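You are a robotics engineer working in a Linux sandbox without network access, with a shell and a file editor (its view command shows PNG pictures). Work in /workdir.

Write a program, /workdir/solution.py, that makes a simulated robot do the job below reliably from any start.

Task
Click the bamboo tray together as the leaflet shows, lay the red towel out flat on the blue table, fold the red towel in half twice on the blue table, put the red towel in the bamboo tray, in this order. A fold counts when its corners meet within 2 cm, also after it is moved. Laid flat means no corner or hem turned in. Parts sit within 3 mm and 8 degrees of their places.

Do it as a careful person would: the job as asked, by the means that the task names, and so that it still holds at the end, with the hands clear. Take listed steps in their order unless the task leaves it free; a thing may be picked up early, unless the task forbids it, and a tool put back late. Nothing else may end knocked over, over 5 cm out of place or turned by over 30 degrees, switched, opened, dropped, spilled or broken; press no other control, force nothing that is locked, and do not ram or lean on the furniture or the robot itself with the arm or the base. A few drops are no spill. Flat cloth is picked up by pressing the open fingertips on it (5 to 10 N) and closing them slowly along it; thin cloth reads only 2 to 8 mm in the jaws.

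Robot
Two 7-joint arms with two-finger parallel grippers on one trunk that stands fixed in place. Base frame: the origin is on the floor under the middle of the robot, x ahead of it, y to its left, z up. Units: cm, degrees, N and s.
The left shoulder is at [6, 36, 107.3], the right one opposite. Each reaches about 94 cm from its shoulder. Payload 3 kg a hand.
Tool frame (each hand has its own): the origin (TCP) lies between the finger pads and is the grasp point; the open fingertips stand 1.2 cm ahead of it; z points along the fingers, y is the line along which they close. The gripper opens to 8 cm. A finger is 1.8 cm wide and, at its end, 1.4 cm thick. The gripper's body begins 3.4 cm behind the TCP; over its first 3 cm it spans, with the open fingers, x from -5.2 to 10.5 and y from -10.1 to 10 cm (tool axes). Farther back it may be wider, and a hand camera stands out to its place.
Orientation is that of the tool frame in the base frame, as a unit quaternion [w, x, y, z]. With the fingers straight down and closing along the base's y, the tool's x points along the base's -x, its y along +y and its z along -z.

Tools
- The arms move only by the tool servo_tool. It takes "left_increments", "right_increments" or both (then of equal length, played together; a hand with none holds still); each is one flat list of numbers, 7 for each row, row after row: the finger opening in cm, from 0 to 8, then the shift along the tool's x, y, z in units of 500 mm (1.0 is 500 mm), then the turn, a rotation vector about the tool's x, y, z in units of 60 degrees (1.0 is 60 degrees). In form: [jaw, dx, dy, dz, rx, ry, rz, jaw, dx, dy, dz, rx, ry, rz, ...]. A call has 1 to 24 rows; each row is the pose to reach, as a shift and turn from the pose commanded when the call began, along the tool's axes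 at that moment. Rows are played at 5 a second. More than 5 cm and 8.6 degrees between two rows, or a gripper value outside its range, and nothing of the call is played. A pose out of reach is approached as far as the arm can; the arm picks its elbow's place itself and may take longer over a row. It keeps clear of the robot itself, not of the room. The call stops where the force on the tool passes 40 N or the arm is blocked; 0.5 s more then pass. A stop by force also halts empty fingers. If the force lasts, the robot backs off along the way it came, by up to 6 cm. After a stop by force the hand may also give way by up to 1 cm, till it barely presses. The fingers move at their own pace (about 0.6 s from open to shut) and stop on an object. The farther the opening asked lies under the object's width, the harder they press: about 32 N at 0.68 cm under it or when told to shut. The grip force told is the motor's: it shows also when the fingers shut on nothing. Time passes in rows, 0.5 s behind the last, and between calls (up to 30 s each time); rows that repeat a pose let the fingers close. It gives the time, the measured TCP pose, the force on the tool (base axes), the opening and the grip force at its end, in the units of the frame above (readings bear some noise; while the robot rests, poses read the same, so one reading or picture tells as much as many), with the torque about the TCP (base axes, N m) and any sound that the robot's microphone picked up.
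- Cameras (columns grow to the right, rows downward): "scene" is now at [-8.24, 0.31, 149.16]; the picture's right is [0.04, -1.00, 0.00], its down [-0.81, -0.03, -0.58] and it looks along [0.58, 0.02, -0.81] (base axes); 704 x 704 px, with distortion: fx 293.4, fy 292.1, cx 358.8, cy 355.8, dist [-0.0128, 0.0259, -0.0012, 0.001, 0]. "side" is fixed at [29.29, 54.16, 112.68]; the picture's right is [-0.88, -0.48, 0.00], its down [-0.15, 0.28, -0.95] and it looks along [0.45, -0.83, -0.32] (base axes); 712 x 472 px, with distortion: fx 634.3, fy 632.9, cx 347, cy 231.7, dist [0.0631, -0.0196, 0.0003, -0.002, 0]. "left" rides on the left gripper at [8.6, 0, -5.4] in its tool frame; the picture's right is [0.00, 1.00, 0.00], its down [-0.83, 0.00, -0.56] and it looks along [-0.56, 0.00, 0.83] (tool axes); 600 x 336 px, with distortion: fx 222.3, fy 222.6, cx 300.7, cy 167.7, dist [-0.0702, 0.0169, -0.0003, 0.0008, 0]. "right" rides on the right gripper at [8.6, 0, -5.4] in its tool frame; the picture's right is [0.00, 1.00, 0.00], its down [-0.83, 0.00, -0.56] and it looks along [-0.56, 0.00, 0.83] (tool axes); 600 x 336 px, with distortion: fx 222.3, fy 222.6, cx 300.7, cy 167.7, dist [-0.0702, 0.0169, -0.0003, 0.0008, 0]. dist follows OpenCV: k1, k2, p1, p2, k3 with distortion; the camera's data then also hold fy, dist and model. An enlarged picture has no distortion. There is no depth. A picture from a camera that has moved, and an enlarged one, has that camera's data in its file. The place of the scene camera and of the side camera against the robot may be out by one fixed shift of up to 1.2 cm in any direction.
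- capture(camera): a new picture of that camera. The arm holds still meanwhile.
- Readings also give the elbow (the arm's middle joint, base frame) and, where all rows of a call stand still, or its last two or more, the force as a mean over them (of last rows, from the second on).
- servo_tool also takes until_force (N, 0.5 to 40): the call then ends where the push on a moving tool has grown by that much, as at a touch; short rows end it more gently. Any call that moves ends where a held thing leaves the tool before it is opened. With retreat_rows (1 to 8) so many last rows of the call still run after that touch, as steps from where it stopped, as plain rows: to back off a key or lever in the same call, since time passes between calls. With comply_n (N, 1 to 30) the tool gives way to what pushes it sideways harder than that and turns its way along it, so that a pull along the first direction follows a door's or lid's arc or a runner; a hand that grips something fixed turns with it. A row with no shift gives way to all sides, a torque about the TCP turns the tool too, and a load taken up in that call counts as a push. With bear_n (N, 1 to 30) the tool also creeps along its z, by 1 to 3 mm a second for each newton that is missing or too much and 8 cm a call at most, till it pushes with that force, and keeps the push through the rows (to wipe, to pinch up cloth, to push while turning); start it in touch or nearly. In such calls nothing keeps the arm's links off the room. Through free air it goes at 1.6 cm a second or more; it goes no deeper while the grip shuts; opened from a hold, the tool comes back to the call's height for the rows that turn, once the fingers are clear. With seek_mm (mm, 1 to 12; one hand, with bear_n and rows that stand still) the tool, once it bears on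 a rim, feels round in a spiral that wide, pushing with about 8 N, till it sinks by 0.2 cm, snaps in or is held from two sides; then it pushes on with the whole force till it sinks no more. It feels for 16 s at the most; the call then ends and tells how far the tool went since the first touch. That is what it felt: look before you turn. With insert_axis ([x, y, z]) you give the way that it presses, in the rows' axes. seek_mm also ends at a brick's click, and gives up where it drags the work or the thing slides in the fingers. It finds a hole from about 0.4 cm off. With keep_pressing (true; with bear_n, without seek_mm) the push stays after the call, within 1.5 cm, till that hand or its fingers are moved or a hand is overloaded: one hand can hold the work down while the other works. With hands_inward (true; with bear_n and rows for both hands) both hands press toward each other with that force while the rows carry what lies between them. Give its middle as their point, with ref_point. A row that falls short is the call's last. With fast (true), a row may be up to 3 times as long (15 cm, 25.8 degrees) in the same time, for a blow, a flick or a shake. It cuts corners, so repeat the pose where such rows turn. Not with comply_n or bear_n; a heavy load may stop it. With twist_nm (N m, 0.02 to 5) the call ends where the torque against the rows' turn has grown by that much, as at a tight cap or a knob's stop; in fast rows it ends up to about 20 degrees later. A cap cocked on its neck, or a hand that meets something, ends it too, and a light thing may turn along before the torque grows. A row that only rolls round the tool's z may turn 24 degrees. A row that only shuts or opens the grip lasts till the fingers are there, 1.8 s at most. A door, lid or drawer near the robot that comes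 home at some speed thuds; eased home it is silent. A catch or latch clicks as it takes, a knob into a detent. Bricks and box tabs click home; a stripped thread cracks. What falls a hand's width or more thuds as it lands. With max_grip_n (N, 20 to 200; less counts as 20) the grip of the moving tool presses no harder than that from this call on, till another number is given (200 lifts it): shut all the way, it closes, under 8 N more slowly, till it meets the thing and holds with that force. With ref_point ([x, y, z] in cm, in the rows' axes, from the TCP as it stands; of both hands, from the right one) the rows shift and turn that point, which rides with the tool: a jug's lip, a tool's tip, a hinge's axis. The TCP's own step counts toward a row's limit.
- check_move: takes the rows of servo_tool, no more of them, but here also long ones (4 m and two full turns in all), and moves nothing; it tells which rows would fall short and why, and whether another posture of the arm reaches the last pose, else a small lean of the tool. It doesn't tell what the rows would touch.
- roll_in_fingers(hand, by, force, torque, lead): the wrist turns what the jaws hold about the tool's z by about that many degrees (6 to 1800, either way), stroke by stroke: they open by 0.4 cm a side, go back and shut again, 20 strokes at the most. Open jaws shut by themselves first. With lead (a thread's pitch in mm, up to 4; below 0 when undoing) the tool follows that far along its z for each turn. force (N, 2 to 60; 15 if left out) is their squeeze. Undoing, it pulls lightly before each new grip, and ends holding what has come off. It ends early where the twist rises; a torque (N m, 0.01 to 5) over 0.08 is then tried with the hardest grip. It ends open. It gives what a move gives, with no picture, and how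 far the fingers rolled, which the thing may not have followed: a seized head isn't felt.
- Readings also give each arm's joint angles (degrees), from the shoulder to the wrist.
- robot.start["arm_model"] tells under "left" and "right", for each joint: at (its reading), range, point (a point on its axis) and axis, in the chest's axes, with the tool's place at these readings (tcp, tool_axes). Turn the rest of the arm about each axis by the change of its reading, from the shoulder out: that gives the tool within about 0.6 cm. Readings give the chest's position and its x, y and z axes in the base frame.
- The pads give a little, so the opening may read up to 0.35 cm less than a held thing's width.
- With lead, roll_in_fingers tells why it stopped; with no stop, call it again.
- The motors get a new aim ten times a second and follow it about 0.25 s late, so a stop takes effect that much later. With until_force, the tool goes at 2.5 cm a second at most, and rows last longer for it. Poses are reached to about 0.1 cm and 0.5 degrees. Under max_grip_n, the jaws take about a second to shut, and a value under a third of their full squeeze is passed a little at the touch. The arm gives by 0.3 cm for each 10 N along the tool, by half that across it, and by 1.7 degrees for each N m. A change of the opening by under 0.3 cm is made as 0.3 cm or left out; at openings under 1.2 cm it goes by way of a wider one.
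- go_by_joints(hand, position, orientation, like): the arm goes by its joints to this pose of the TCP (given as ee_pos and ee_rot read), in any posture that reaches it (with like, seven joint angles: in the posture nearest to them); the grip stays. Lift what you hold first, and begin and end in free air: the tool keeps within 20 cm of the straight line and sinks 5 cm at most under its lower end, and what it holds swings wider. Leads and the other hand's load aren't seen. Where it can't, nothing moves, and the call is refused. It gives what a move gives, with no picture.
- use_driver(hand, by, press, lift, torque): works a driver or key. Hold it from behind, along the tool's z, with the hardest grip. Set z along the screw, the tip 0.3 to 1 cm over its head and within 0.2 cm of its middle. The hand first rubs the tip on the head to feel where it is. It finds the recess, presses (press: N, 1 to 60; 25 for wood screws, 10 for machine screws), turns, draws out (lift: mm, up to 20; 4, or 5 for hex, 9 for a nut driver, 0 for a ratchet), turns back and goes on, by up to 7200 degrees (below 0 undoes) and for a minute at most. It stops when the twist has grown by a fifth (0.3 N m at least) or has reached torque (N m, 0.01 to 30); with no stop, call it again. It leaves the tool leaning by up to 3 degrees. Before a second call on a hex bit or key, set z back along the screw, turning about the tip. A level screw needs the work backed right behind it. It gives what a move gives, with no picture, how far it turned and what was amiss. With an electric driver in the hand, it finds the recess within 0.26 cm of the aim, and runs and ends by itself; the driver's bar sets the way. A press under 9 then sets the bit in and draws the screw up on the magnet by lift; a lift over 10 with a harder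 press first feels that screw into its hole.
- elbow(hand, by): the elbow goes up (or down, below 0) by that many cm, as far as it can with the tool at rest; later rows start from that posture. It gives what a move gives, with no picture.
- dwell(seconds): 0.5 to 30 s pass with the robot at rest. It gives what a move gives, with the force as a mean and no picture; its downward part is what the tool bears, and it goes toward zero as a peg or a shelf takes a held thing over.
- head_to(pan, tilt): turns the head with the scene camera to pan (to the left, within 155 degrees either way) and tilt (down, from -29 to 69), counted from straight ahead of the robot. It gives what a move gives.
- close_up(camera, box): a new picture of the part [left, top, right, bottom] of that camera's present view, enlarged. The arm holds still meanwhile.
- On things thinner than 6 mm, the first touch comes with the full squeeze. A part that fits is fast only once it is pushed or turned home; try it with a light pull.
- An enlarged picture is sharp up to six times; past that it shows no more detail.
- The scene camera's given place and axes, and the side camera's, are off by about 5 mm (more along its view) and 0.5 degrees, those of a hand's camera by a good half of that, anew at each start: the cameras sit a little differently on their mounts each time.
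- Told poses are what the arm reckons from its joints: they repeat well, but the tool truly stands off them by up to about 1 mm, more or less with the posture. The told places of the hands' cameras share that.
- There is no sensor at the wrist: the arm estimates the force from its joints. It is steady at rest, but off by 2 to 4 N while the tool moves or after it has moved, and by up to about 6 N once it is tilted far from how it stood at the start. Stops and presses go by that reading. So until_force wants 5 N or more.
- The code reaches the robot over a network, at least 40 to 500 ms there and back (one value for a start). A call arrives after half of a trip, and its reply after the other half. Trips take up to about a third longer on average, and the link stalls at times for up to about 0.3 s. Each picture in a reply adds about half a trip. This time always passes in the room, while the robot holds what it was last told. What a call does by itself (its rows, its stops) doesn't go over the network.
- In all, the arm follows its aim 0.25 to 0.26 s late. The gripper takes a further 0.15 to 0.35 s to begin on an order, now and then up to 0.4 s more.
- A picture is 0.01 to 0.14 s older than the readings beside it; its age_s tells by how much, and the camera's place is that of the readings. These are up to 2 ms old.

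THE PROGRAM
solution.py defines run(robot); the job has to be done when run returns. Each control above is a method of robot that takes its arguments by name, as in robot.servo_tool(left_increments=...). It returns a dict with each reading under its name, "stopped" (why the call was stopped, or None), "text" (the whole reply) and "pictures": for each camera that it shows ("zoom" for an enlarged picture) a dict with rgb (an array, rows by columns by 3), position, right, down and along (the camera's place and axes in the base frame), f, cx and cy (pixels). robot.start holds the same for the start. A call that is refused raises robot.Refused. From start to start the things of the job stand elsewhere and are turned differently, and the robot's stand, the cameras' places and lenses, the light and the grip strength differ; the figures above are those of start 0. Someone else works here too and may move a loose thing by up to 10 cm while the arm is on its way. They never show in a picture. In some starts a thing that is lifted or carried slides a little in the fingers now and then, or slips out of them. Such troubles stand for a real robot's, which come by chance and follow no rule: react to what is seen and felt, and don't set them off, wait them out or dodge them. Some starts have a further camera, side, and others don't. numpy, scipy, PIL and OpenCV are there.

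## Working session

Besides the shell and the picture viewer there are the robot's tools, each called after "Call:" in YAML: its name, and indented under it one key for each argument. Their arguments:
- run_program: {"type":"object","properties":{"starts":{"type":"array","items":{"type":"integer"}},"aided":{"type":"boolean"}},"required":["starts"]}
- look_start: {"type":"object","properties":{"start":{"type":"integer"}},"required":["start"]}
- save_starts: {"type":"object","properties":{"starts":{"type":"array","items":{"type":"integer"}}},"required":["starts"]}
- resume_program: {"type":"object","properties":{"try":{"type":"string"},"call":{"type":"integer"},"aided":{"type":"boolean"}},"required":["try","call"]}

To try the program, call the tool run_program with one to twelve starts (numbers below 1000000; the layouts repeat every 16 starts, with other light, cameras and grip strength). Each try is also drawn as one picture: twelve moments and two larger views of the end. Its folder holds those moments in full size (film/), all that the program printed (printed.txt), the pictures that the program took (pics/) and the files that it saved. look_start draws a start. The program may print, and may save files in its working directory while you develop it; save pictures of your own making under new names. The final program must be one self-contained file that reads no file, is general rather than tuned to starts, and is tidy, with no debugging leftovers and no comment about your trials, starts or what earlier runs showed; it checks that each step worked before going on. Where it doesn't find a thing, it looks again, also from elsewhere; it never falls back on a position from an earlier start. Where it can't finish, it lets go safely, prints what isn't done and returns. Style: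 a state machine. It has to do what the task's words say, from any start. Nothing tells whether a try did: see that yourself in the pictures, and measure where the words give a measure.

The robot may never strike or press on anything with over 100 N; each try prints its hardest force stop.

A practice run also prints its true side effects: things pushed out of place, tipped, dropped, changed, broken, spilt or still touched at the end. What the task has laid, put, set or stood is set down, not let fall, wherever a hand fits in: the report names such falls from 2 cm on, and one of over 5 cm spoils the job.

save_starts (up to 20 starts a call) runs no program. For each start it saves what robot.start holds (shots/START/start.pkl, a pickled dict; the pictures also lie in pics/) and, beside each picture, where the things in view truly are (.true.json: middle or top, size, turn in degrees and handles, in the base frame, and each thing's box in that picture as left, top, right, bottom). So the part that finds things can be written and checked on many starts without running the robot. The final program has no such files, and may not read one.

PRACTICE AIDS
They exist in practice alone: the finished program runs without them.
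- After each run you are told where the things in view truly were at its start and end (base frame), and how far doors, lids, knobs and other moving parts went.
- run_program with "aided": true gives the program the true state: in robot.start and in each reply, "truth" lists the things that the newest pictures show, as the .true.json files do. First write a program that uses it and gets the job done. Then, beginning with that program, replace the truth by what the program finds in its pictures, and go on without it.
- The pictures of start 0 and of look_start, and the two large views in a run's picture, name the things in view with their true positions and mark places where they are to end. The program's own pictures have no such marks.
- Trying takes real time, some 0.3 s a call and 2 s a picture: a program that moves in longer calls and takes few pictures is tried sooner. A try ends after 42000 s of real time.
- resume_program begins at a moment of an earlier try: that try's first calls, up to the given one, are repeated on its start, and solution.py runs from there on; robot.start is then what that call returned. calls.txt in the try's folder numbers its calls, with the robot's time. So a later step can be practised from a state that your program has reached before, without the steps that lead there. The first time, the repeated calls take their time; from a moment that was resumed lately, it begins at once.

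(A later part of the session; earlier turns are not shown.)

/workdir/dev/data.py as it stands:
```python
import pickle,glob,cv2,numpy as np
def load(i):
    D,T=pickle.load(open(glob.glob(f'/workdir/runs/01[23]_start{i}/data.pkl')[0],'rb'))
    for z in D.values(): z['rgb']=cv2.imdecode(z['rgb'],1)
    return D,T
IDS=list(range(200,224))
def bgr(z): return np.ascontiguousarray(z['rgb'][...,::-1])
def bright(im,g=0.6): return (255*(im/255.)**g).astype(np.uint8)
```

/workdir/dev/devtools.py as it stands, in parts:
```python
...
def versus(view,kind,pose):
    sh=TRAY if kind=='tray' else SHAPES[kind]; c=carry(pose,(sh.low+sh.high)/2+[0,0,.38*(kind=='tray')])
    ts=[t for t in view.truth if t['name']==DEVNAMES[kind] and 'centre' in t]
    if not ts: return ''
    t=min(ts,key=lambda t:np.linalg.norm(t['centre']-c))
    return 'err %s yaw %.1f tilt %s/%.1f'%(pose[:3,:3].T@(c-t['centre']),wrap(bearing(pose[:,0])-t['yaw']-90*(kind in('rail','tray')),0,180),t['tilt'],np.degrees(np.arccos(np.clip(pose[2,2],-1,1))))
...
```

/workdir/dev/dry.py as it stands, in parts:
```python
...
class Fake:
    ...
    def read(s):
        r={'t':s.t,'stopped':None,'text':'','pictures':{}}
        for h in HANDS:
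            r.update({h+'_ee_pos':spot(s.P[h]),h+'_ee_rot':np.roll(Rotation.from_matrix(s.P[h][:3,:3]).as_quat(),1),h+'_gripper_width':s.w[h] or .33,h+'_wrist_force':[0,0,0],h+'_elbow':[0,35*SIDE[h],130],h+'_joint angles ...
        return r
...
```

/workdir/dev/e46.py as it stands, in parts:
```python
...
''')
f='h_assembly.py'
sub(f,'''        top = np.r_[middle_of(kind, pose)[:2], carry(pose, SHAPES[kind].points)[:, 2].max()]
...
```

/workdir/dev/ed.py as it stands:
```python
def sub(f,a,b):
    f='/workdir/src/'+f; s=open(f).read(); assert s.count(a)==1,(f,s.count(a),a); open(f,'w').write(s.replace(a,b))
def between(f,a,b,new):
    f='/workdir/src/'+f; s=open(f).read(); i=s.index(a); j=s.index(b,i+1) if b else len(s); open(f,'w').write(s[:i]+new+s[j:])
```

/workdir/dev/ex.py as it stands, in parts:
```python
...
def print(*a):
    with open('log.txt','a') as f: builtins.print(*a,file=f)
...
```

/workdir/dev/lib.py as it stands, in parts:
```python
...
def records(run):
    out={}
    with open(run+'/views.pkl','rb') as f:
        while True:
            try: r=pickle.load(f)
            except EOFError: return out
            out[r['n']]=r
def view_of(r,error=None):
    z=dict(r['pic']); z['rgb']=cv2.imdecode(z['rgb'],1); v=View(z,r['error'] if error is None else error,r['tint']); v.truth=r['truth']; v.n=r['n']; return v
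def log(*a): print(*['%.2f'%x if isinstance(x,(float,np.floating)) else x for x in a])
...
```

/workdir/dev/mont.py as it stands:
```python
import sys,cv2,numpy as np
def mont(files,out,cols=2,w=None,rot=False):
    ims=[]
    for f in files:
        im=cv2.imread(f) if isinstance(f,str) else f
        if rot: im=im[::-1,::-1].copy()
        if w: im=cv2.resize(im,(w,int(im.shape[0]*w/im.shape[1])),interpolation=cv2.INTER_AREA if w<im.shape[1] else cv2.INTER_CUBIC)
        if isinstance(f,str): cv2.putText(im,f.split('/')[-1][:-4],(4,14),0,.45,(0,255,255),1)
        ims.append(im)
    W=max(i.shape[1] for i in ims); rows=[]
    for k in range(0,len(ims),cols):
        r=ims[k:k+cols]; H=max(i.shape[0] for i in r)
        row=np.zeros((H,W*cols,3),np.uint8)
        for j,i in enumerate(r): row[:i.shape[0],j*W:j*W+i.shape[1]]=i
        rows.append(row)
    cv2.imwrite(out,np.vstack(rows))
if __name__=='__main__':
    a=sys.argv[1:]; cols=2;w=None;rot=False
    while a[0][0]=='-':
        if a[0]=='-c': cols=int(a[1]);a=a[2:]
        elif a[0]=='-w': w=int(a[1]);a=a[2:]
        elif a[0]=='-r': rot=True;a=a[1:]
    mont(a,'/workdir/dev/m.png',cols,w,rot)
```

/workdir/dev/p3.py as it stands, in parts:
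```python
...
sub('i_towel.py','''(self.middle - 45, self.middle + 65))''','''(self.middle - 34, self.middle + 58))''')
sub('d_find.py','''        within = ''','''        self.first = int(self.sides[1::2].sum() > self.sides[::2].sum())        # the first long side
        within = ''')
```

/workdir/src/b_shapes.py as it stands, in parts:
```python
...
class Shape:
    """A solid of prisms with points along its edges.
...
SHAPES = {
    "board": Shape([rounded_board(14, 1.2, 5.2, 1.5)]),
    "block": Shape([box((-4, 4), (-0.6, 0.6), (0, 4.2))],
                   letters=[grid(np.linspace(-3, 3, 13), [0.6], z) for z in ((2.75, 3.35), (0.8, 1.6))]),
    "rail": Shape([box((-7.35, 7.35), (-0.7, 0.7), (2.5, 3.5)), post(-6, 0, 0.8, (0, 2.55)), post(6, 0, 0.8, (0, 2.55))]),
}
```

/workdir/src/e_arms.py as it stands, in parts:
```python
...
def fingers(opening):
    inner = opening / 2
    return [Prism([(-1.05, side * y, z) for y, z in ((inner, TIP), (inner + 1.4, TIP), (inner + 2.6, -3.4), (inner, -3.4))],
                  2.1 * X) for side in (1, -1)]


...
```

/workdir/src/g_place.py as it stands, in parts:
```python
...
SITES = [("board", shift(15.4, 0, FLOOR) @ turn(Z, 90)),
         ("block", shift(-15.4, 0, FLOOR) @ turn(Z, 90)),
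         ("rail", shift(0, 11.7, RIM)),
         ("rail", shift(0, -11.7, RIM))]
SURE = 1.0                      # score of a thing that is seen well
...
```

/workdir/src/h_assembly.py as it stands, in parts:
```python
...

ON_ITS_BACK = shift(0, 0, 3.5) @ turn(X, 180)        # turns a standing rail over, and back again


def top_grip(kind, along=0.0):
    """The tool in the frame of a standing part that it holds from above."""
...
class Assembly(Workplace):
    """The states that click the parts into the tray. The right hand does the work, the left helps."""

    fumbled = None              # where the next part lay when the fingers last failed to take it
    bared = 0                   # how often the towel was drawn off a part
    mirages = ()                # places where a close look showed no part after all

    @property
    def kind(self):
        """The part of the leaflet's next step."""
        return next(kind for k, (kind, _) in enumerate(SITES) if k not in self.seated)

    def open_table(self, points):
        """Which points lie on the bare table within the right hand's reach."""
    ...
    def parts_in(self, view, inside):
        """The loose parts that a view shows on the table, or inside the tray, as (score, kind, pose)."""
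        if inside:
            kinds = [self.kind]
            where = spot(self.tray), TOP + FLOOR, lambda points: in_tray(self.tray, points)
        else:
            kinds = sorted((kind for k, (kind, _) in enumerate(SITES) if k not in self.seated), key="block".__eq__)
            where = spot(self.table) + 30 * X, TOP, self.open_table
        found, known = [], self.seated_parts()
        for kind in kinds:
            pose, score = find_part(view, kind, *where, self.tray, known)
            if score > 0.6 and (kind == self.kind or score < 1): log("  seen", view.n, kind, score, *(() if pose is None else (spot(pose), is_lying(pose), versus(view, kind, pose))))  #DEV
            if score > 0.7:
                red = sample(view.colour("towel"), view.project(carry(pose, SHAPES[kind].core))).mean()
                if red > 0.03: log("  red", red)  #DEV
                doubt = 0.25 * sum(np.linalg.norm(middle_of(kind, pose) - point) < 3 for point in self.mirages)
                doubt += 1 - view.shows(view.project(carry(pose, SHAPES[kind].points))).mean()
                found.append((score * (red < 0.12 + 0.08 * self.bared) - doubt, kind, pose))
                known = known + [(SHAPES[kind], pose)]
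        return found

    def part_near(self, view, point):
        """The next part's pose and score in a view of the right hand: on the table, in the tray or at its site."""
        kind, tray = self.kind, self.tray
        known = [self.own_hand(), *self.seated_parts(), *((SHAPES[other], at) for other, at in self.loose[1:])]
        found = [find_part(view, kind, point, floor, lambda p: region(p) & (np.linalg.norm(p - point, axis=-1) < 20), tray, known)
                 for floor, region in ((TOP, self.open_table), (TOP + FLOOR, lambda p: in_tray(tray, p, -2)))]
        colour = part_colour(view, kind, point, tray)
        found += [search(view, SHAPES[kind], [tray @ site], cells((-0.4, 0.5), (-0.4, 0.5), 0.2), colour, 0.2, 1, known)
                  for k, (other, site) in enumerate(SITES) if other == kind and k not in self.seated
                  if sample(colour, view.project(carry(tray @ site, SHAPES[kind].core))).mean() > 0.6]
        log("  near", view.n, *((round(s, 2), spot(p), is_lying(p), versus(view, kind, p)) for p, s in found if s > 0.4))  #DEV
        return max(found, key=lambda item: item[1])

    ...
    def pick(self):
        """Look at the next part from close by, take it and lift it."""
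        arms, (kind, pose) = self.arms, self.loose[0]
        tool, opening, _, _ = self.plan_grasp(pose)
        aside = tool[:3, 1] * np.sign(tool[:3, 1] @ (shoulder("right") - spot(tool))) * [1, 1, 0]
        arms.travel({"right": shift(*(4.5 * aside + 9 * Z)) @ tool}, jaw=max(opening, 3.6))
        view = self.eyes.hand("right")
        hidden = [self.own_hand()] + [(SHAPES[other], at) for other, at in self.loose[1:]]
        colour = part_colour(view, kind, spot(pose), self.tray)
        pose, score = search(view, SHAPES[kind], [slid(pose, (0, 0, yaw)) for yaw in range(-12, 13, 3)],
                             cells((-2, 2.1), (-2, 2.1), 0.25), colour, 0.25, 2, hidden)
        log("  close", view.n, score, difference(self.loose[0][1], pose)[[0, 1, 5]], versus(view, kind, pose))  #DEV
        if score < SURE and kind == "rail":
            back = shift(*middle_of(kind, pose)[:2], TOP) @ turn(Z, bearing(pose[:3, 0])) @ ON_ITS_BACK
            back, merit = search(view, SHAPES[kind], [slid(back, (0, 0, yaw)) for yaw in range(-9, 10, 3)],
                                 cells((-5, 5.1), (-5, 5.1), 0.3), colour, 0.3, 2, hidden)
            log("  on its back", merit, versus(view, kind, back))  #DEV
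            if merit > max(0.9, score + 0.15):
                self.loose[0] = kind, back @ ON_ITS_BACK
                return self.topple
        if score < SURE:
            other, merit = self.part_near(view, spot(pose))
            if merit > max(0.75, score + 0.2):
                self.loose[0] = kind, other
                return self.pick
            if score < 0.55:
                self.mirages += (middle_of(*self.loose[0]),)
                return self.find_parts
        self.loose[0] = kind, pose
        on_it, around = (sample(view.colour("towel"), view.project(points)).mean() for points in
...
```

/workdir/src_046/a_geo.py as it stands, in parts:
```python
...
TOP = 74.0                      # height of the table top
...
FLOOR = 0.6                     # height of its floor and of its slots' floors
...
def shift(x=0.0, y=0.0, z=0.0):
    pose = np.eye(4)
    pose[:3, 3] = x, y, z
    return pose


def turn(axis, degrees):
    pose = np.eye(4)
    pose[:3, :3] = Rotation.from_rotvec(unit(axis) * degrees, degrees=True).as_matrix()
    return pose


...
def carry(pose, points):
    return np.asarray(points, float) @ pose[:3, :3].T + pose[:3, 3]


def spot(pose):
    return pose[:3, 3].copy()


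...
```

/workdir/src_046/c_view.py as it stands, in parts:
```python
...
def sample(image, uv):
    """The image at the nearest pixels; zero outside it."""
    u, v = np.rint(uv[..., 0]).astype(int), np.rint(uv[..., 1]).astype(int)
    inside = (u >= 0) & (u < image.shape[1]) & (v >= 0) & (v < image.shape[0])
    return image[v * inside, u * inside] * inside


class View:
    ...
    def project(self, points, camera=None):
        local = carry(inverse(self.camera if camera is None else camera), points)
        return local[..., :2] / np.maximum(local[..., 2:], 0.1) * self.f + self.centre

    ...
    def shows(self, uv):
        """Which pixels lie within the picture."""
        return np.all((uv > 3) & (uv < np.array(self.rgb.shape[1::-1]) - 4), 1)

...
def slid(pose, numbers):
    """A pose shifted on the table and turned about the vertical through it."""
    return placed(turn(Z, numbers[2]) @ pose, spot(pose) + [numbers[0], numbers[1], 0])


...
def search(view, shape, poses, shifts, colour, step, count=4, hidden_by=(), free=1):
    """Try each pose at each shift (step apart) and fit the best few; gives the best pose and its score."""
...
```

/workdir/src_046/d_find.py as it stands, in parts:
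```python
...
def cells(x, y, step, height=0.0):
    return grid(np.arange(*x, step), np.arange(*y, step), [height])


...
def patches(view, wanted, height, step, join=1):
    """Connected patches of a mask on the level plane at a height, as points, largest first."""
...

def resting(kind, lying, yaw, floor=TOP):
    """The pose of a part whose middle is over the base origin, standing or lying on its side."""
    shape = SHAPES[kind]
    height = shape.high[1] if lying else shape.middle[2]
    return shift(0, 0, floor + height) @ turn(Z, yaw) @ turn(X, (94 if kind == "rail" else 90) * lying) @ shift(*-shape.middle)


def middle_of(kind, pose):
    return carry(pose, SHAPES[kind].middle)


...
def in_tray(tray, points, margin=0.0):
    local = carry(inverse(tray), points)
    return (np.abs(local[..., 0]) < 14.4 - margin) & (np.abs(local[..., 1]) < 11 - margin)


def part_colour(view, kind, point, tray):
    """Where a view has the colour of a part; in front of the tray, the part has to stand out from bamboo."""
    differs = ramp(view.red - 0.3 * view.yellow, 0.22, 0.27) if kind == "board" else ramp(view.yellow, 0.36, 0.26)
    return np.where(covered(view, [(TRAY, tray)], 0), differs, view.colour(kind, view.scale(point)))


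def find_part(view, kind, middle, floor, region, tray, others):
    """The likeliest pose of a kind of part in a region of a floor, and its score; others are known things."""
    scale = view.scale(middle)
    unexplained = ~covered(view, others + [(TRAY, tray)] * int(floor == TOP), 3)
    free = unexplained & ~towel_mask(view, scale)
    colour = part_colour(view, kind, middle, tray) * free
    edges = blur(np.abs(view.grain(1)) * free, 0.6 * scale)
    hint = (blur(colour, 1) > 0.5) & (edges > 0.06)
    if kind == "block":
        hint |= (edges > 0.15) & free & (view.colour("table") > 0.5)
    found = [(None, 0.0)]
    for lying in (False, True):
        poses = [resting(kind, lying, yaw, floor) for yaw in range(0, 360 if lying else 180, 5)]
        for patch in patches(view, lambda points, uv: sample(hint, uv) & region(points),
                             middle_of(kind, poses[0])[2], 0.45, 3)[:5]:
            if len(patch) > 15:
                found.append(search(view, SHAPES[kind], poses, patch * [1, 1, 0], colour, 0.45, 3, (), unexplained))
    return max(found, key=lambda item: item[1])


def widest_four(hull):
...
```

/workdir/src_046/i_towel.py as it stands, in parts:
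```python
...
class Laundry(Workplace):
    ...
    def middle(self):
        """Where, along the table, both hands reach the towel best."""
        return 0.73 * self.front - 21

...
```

```bash
cd /workdir; F='low |eased|slid |swung|left holds|right holds|joints|effort|seated|recover|grasp'; grep -vE "$F" runs/048_start425/log.txt | head -32 | cut -c1-170;  grep -vE "$F" runs/048_start425/log.txt | awk '$1>335 && $1<480' | cut -c1-150; cd dev; cat > sh1.py <<'E'
from lib import *
run=sys.argv[1]; R=records('/workdir/runs/'+run)
ims=[]
for n in map(int,sys.argv[2].split(',')):
    v=view_of(R[n]); im=bright(v.rgb[...,::-1],.7); k=min(800/im.shape[1],500/im.shape[0]); im=cv2.resize(im,None,fx=k,fy=k)
    ims.append(cv2.copyMakeBorder(im,0,500-im.shape[0],0,800-im.shape[1],0))
ims+=[0*ims[0]]*(len(ims)%2)
cv2.imwrite('m.png',np.vstack([np.hstack(ims[k:k+2]) for k in range(0,len(ims),2)]))
E
python3 sh1.py 048_start425 8,21,22,24
```

```text
   0.0 == look_round 0 0
   2.5 table 1.16 [40.96  6.08 74.  ] tray 1.61
   2.5 == calibrate 0 0
  21.2   tray in view 2 1.67 [-0.76 -0.1  -0.1 ] err [ 0.03 -0.18 -0.07] yaw 0.5 tilt 0/0.0
  21.2 calibrated [ 0.21  0.1  -0.19 -0.12 -0.02 -0.02] [0.93 0.93 0.97 0.94] err [ 0.13 -0.01 -0.07] yaw 0.5 tilt 0/0.0
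  27.3 scene [-0.11  0.42  0.48 -0.1   0.14 -0.07] [0.85 0.82] [40.46  5.05 74.  ]
  27.3 == find_parts 0 0
  27.3   tray in view 7 1.62 [-0.09 -0.04 -0.05] err [ 0.04 -0.04 -0.07] yaw 0.4 tilt 0/0.0
  27.3   seen 8 board 1.56 [76.23  1.43 74.  ] False err [ 0.01 -0.13  0.  ] yaw 0.3 tilt 0/0.0
  27.3 == draw_tray_near 0 0
  27.3   slide [ 68.13 -25.5   74.  ] [ 62.13 -27.5   74.  ] 0.01
  45.6   tray in view 9 1.66 [ 0.08  0.01 -0.07] err [ 0.21  0.   -0.07] yaw 0.4 tilt 0/0.0
  49.7 TROUBLE the hand does not get down to the tray
  49.7 == find_again 0 0
  53.4   tray in view 10 1.62 [-0.16 -0.04  0.01] err [ 0.05 -0.04 -0.07] yaw 0.4 tilt 0/0.0
  58.8   near 11 (np.float64(1.48), array([76.4 ,  1.52, 74.  ]), np.False_, 'err [ 0.05 -0.32  0.  ] yaw 0.4 tilt 0/0.0')
  58.8 == pick 0 0
  64.2   close 12 1.60 [-0.02  0.21 -0.12] err [ 0.03 -0.11  0.  ] yaw 0.2 tilt 0/0.0
  70.6   gripped 1.14 32.90 [1.2 1.1 0.1]
  72.2 == align 0 0
  75.9   tray in view 13 1.69 [-0.09 -0.04  0.08] err [ 0.12 -0.04 -0.07] yaw 0.5 tilt 0/0.0
  79.6      ! {} ['heard: thud'] [] 
  79.6 DROP board [ 78.95 -25.45  86.36] [10.83 -0.01 12.36]
  79.6 TROUBLE dropped
  79.6 == find_again 0 0
  84.8   tray in view 14 1.60 [-0.08  0.01 -0.06] err [ 0.04 -0.03 -0.07] yaw 0.4 tilt 0/0.0
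  90.2   near 15 (np.float64(1.59), array([ 79.38, -25.57,  74.6 ]), np.False_, 'err [-0.07 -0.18 -0.  ] yaw 0.2 tilt 0/0.0')
  90.2 == pick 0 0
  96.0   close 16 1.15 [0.1  0.13 0.11] err [ 0.03 -0.05 -0.  ] yaw 0.3 tilt 0/0.0
 102.5   gripped 1.20 33.80 [-0.2  0.6  0.4]
 104.0 == align 0 0
 107.0   tray in view 17 1.69 [-0.    0.05 -0.01] err [ 0.12  0.01 -0.07] yaw 0.5 tilt 0/0.0
 335.1   close 40 0.93 [ 0.43 -0.41  1.53] err [-18.02   9.58   0.  ] yaw 6.2 tilt 0/0.0
 335.1   near 40 (np.float64(0.97), array([53.04, -2.38, 74.  ]), np.False_, 'err [-16.92   9.61   0.  ] yaw 6.4 tilt 0/0.0')
 335.1 == shove 1 0
 346.8   shoved [51.99 -2.52 78.2 ] [51.99 -2.52 78.2 ] [0. 0. 0.] 1.32 [0.69 3.94 0.  ] [51.96 -2.51 77.62] [-0.3  0.5  0.2]
 347.8 == find_again 1 0
 355.8   tray in view 41 1.58 [ 0.02 -0.44 -0.67] err [ 0.03 -0.05 -0.07] yaw -0.2 tilt 0/0.0
 361.2   near 42 (np.float64(1.16), array([50.31, -2.3 , 74.  ]), np.False_, 'err [-19.98   9.35   0.  ] yaw 4.1 tilt 0/0.0')
 361.2 == pick 1 0
 369.4   close 43 0.89 [ 1.14 -0.4   1.96] err [-18.53   9.6    0.  ] yaw 6.1 tilt 0/0.0
 369.4   near 43 (np.float64(0.98), array([52.71, -2.38, 74.  ]), np.False_, 'err [-17.26   9.64   0.  ] yaw 6.3 tilt 0/0.0')
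 379.6   gripped 0.00 23.00 [ 0.5 -1.4 -1.1]
 380.9 TROUBLE the block is not squarely in the fingers
 380.9 == find_again 1 0
 385.4   tray in view 44 1.58 [ 0.03 -0.44 -0.66] err [ 0.03 -0.05 -0.07] yaw -0.2 tilt 0/0.0
 390.8   near 45 (np.float64(0.75), array([70.6 , -9.22, 74.  ]), np.False_, 'err [-0.7  -0.12  0.  ] yaw -2.8 tilt 0/0.0')
 390.8 == pick 1 0
 398.0   close 46 1.28 [0.86 0.09 2.96] err [ 0.16 -0.03  0.  ] yaw 0.2 tilt 0/0.0
 405.0   gripped 1.13 33.10 [ 1.  -0.5 -0.3]
 406.5 == align 1 0
 411.4   tray in view 47 1.63 [ 0.07 -0.45 -0.61] err [ 0.07 -0.06 -0.07] yaw -0.1 tilt 0/0.0
 416.5 DROP block [ 52.92 -25.86  81.64] [-15.26   0.06   7.64]
 416.5 TROUBLE dropped
 416.5 == find_again 1 0
 424.8   tray in view 48 1.59 [-0.05  0.02 -0.05] err [ 0.03 -0.04 -0.07] yaw -0.2 tilt 0/0.0
 429.9   near 49 (np.float64(1.41), array([ 44.23, -25.33,  74.6 ]), np.True_, 'err [-0.01 -0.    0.13] yaw -0.3 tilt 90/90.0') (np.float64(0.41), arr
 429.9 == pick 1 0
 435.6   close 50 1.22 [ 0.09  0.   -0.  ] err [ 0.07 -0.    0.06] yaw -0.6 tilt 90/90.0
 442.3   gripped 4.11 33.30 [ 0.4 -0.5  0.7]
 443.8 == stand_up 1 0
 469.7 == align 1 0
 473.5   tray in view 51 1.61 [ 0.04  0.06 -0.02] err [ 0.11  0.   -0.07] yaw -0.2 tilt 0/0.0
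 477.7   held 52 0.81 [-0.21 -0.04 -0.09  0.08] before err [ 0.    0.05 -0.1 ] yaw 0.0 tilt 1/0.4 after err [-0.2   0.09 -0.02] yaw 0.0 tilt 1/0.3
 477.7 == insert 1 0
```

View /workdir/dev/m.png

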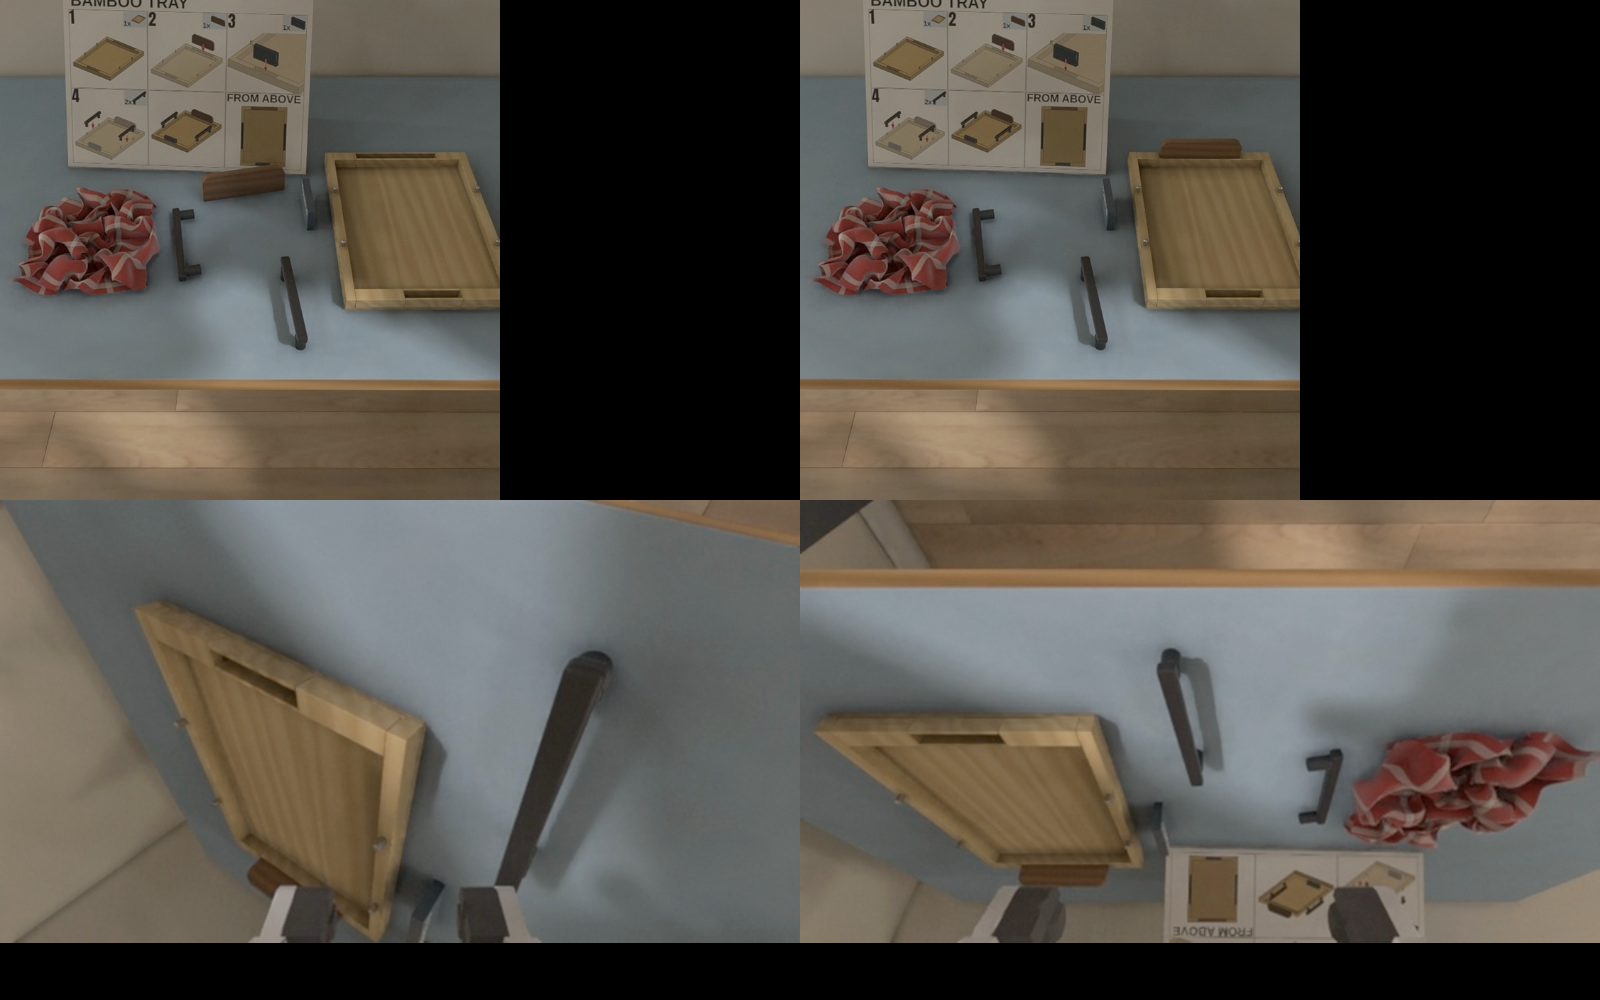

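```bash
cd /workdir/dev; rm -rf ../src_048; cp -r ../src ../src_048; cat > e47.py <<'E'
from ed import *
f='d_find.py'
between(f,'def resting(','def middle_of(','''def resting(kind, roll, yaw, floor):
    """The pose of a part whose middle is over the base origin: standing, or rolled onto its side or its back."""
    shape = SHAPES[kind]
    height = {0: shape.middle[2], 180: shape.high[2] - shape.middle[2]}.get(roll, shape.high[1])
    return shift(0, 0, floor + height) @ turn(Z, yaw) @ turn(X, roll) @ shift(*-shape.middle)


''')
sub(f,'''def find_part(view, kind, middle, floor, region, tray, others):
    """The likeliest pose of a kind of part in a region of a floor, and its score; others are known things."""
''','''def find_part(view, kind, middle, floor, region, tray, others, mirages):
    """The likeliest pose of a kind of part in a region of a floor, and its score.

    others are known things; mirages are places where the part seemed to be, but was not.
    """
''')
between(f,'''    found = [(None, 0.0)]
    for lying''','''    return max(found''','''    found = [(None, 0.0)]
    for roll in (0, 94, 180) if kind == "rail" else (0, 90):
        poses = [resting(kind, roll, yaw, floor) for yaw in range(0, 360 if roll % 180 else 180, 5)]
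        for patch in patches(view, lambda points, uv: sample(hint, uv) & region(points),
                             middle_of(kind, poses[0])[2], 0.45, 3)[:5]:
            if len(patch) > 15:
                pose, score = search(view, SHAPES[kind], poses, patch * [1, 1, 0], colour, 0.45, 3, (), unexplained)
                doubt = 0.25 * sum(np.linalg.norm(middle_of(kind, pose) - point) < 4 for point in mirages)
                found.append((pose, score - doubt - 0.05 * (roll == 180)))
''')
f='h_assembly.py'
sub(f,'''ON_ITS_BACK = shift(0, 0, 3.5) @ turn(X, 180)        # turns a standing rail over, and back again


''','')
sub(f,'''    mirages = ()                # places where a close look showed no part after all''','''    mirages = ()                # places where a close look or the fingers found no part after all''')
sub(f,'find_part(view, kind, *where, self.tray, known)','find_part(view, kind, *where, self.tray, known, self.mirages * (kind == self.kind))')
sub(f,'''                doubt = 0.25 * sum(np.linalg.norm(middle_of(kind, pose) - point) < 3 for point in self.mirages)
                doubt += 1 - view.shows(view.project(carry(pose, SHAPES[kind].points))).mean()
                found.append((score * (red < 0.12 + 0.08 * self.bared) - doubt, kind, pose))
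''','''                cut_off = 1 - view.shows(view.project(carry(pose, SHAPES[kind].points))).mean()
                found.append((score * (red < 0.12 + 0.08 * self.bared) - cut_off, kind, pose))
''')
sub(f,'''        found = [find_part(view, kind, point, floor, lambda p: region(p) & (np.linalg.norm(p - point, axis=-1) < 20), tray, known)
''','''        found = [find_part(view, kind, point, floor, lambda p: region(p) & (np.linalg.norm(p - point, axis=-1) < 20),
                           tray, known, self.mirages)
''')
between(f,'''        if score < SURE and kind == "rail":''','''        if score < SURE:
            other''','')
sub(f,'''        colour = part_colour(view, kind, spot(pose), self.tray)
        pose, score = search(view, SHAPES[kind], [slid(pose, (0, 0, yaw)) for yaw in range(-12, 13, 3)],
                             cells((-2, 2.1), (-2, 2.1), 0.25), colour, 0.25, 2, hidden)
''','''        pose, score = search(view, SHAPES[kind], [slid(pose, (0, 0, yaw)) for yaw in range(-12, 13, 3)],
                             cells((-2, 2.1), (-2, 2.1), 0.25), part_colour(view, kind, spot(pose), self.tray), 0.25, 2, hidden)
''')
E
python3 e47.py; grep -n "resting(" ../src/*.py; cat > up2.py <<'E'
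from lib import *
import re,multiprocessing as mp
def truepose(t,kind='tray'): return shift(t['centre'][0],t['centre'][1],TOP)@turn(Z,t['yaw']+90)
def one(run):
    out=[]; R=records(run); L=open(run+'/log.txt').read().split('\n'); rail='044' in run or '045' in run; tray=None
    for l in L:
        m=re.search(r'== \w+ (\d)',l)
        if m: rail=int(m[1])>=2
        m=re.search(r'(near|close|seen) (\d+)',l)
        if not (m and rail): continue
        n=int(m[2]); 
        if n not in R or any(o.startswith('%s %d '%(run[-12:],n)) for o in out): continue
        r=R[n]; v=view_of(r)
        for k in range(n,0,-1):
            ts=[t for t in R[k]['truth'] if t['name']=='bamboo tray' and 'centre' in t] if k in R else []
            if ts: tray=truepose(ts[0]); break
        rails=[t for t in v.truth if t['name']=='black side rail' and 'centre' in t and t['centre'][2]<77.5]
        if not rails: continue
        known=[(Shape(fingers(r['width']['right']),pitch=2),r['pose']['right'])] if r['camera']=='right' else []
        known+=[(SHAPES['rail'],tray@SITES[k][1]) for k in (2,3) if any(np.linalg.norm(np.array(t['centre'])-carry(tray@SITES[k][1],np.array([0,0,1.75])))<1.5 for t in v.truth if t['name']=='black side rail' and 'centre' in t)]
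        p0=spot(r['pose']['right']) if r['camera']=='right' else np.array([60,0,0]); t=min(rails,key=lambda t:np.linalg.norm((t['centre']-p0)[:2])); p=np.array([*t['centre'][:2],TOP])
        inside=in_tray(tray,p)
        pose,s=find_part(v,'rail',p,TOP+FLOOR*inside,lambda q:np.linalg.norm(q-p,axis=-1)<10,tray,known,())
        if pose is None: out.append('%s %d none true %s'%(run[-12:],n,t['tilt'])); continue
        tilt=np.degrees(np.arccos(np.clip(pose[2,2],-1,1)))
        out.append('%s %d %s %s %.2f %s %s'%(run[-12:],n,m[1],'in' if inside else '',s,versus(v,'rail',pose),'WRONG' if abs(tilt-t['tilt'])>30 else ''))
    return out
if __name__=='__main__':
    with mp.Pool(8) as P:
        O=sum(P.map(one,sum((sorted(glob.glob('/workdir/runs/%s_*'%a)) for a in sys.argv[1:]),[])),[])
    print(len(O)); print('\n'.join(o for o in O if 'WRONG' in o or '180' in o.split('tilt')[-1] or 'none' in o))
E
time python3 up2.py 044 045 046 048 040
```

```text
../src/d_find.py:44:def resting(kind, roll, yaw, floor):
../src/d_find.py:103:        poses = [resting(kind, roll, yaw, floor) for yaw in range(0, 360 if roll % 180 else 180, 5)]
Still running in the background as job /tmp/bash_jobs.1000/b49f679ab1bf (pid 23198).
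```

```bash
cd /workdir; ls; ls /tmp/bash_jobs.1000/b49f679ab1bf; cat /tmp/bash_jobs.1000/b49f679ab1bf/stdout | tail -40; cat /tmp/bash_jobs.1000/b49f679ab1bf/stderr | tail; wc -l src/*.py
```

```text
__pycache__
dev
pics
runs
shots
solution.py
src
src_022
src_024
src_027
src_030
src_032
src_033
src_035
src_038
src_039
src_040
src_046
src_048
start0
pid
rc
stderr
stdout
waiter
048_start427 82 close in 0.94 err [ 0.02  0.05 -0.05] yaw 0.1 tilt 180/180.0 
048_start427 84 near in 0.29 err [ 7.44 -0.99 -2.37] yaw -1.7 tilt 180/94.0 WRONG
048_start429 3 none true 94
048_start429 49 near in 0.93 err [-0.08 -0.75  1.09] yaw -0.1 tilt 0/94.0 WRONG
040_start384 44 seen  1.30 err [ 2.17 -1.46 -0.95] yaw 21.3 tilt 94/180.0 WRONG
040_start384 3 none true 94
040_start384 50 seen  1.28 err [ 2.18 -1.46 -0.95] yaw 21.2 tilt 94/180.0 WRONG
040_start384 53 near  0.95 err [ 1.3   0.1  -0.75] yaw 0.5 tilt 174/0.0 WRONG
040_start384 54 close  0.54 err [ 2.63 -0.32  0.75] yaw 4.3 tilt 174/180.0 
040_start384 57 seen  0.88 err [-0.9  -0.09  0.65] yaw -0.2 tilt 176/180.0 
040_start384 60 seen  0.94 err [ 0.45  0.29 -0.65] yaw -1.2 tilt 176/0.0 WRONG
040_start384 66 seen  1.00 err [ 1.78  0.28 -0.65] yaw -1.5 tilt 176/0.0 WRONG
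040_start384 72 seen  1.00 err [ 1.8   0.28 -0.65] yaw -1.6 tilt 176/0.0 WRONG
040_start384 78 seen  0.96 err [ 1.68  0.32 -0.65] yaw -0.8 tilt 176/0.0 WRONG
040_start384 84 seen  1.03 err [ 1.69  0.27 -0.65] yaw -1.4 tilt 176/0.0 WRONG
040_start384 90 seen  0.98 err [ 1.61  0.28 -0.65] yaw -1.5 tilt 176/0.0 WRONG
040_start384 96 seen  0.98 err [ 1.77  0.28 -0.65] yaw -1.5 tilt 176/0.0 WRONG
040_start384 102 seen  1.02 err [ 1.56  0.29 -0.65] yaw -1.1 tilt 176/0.0 WRONG
040_start384 108 seen  0.98 err [ 1.8   0.29 -0.65] yaw -1.3 tilt 176/0.0 WRONG
040_start384 114 seen  0.99 err [ 1.78  0.27 -0.65] yaw -1.5 tilt 176/0.0 WRONG
040_start385 3 none true 0
040_start386 2 near  0.82 err [-0.27  1.24  0.95] yaw 0.6 tilt 94/0.0 WRONG
040_start386 3 none true 94
040_start387 22 none true 94
040_start387 28 none true 94
040_start387 30 none true 94
040_start387 31 seen  0.79 err [ 6.98 -3.43  0.95] yaw 5.8 tilt 94/0.0 WRONG
040_start387 3 none true 94
040_start387 32 none true 94
040_start387 34 none true 94
040_start387 36 none true 94
040_start387 37 seen  0.87 err [ 5.46 -3.37  0.95] yaw 5.3 tilt 94/0.0 WRONG
040_start388 3 none true 94
040_start390 3 none true 94
040_start392 3 none true 94
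040_start393 3 none true 0
040_start394 3 none true 94
040_start397 3 none true 94
040_start398 3 none true 94
040_start399 3 none true 94

real	10m28.345s
user	19m37.203s
sys	0m4.733s
    99 src/a_geo.py
   109 src/b_shapes.py
   212 src/c_view.py
   154 src/d_find.py
   224 src/e_arms.py
    39 src/f_eyes.py
   141 src/g_place.py
   410 src/h_assembly.py
   648 src/i_towel.py
    61 src/z_job.py
  2097 total
```

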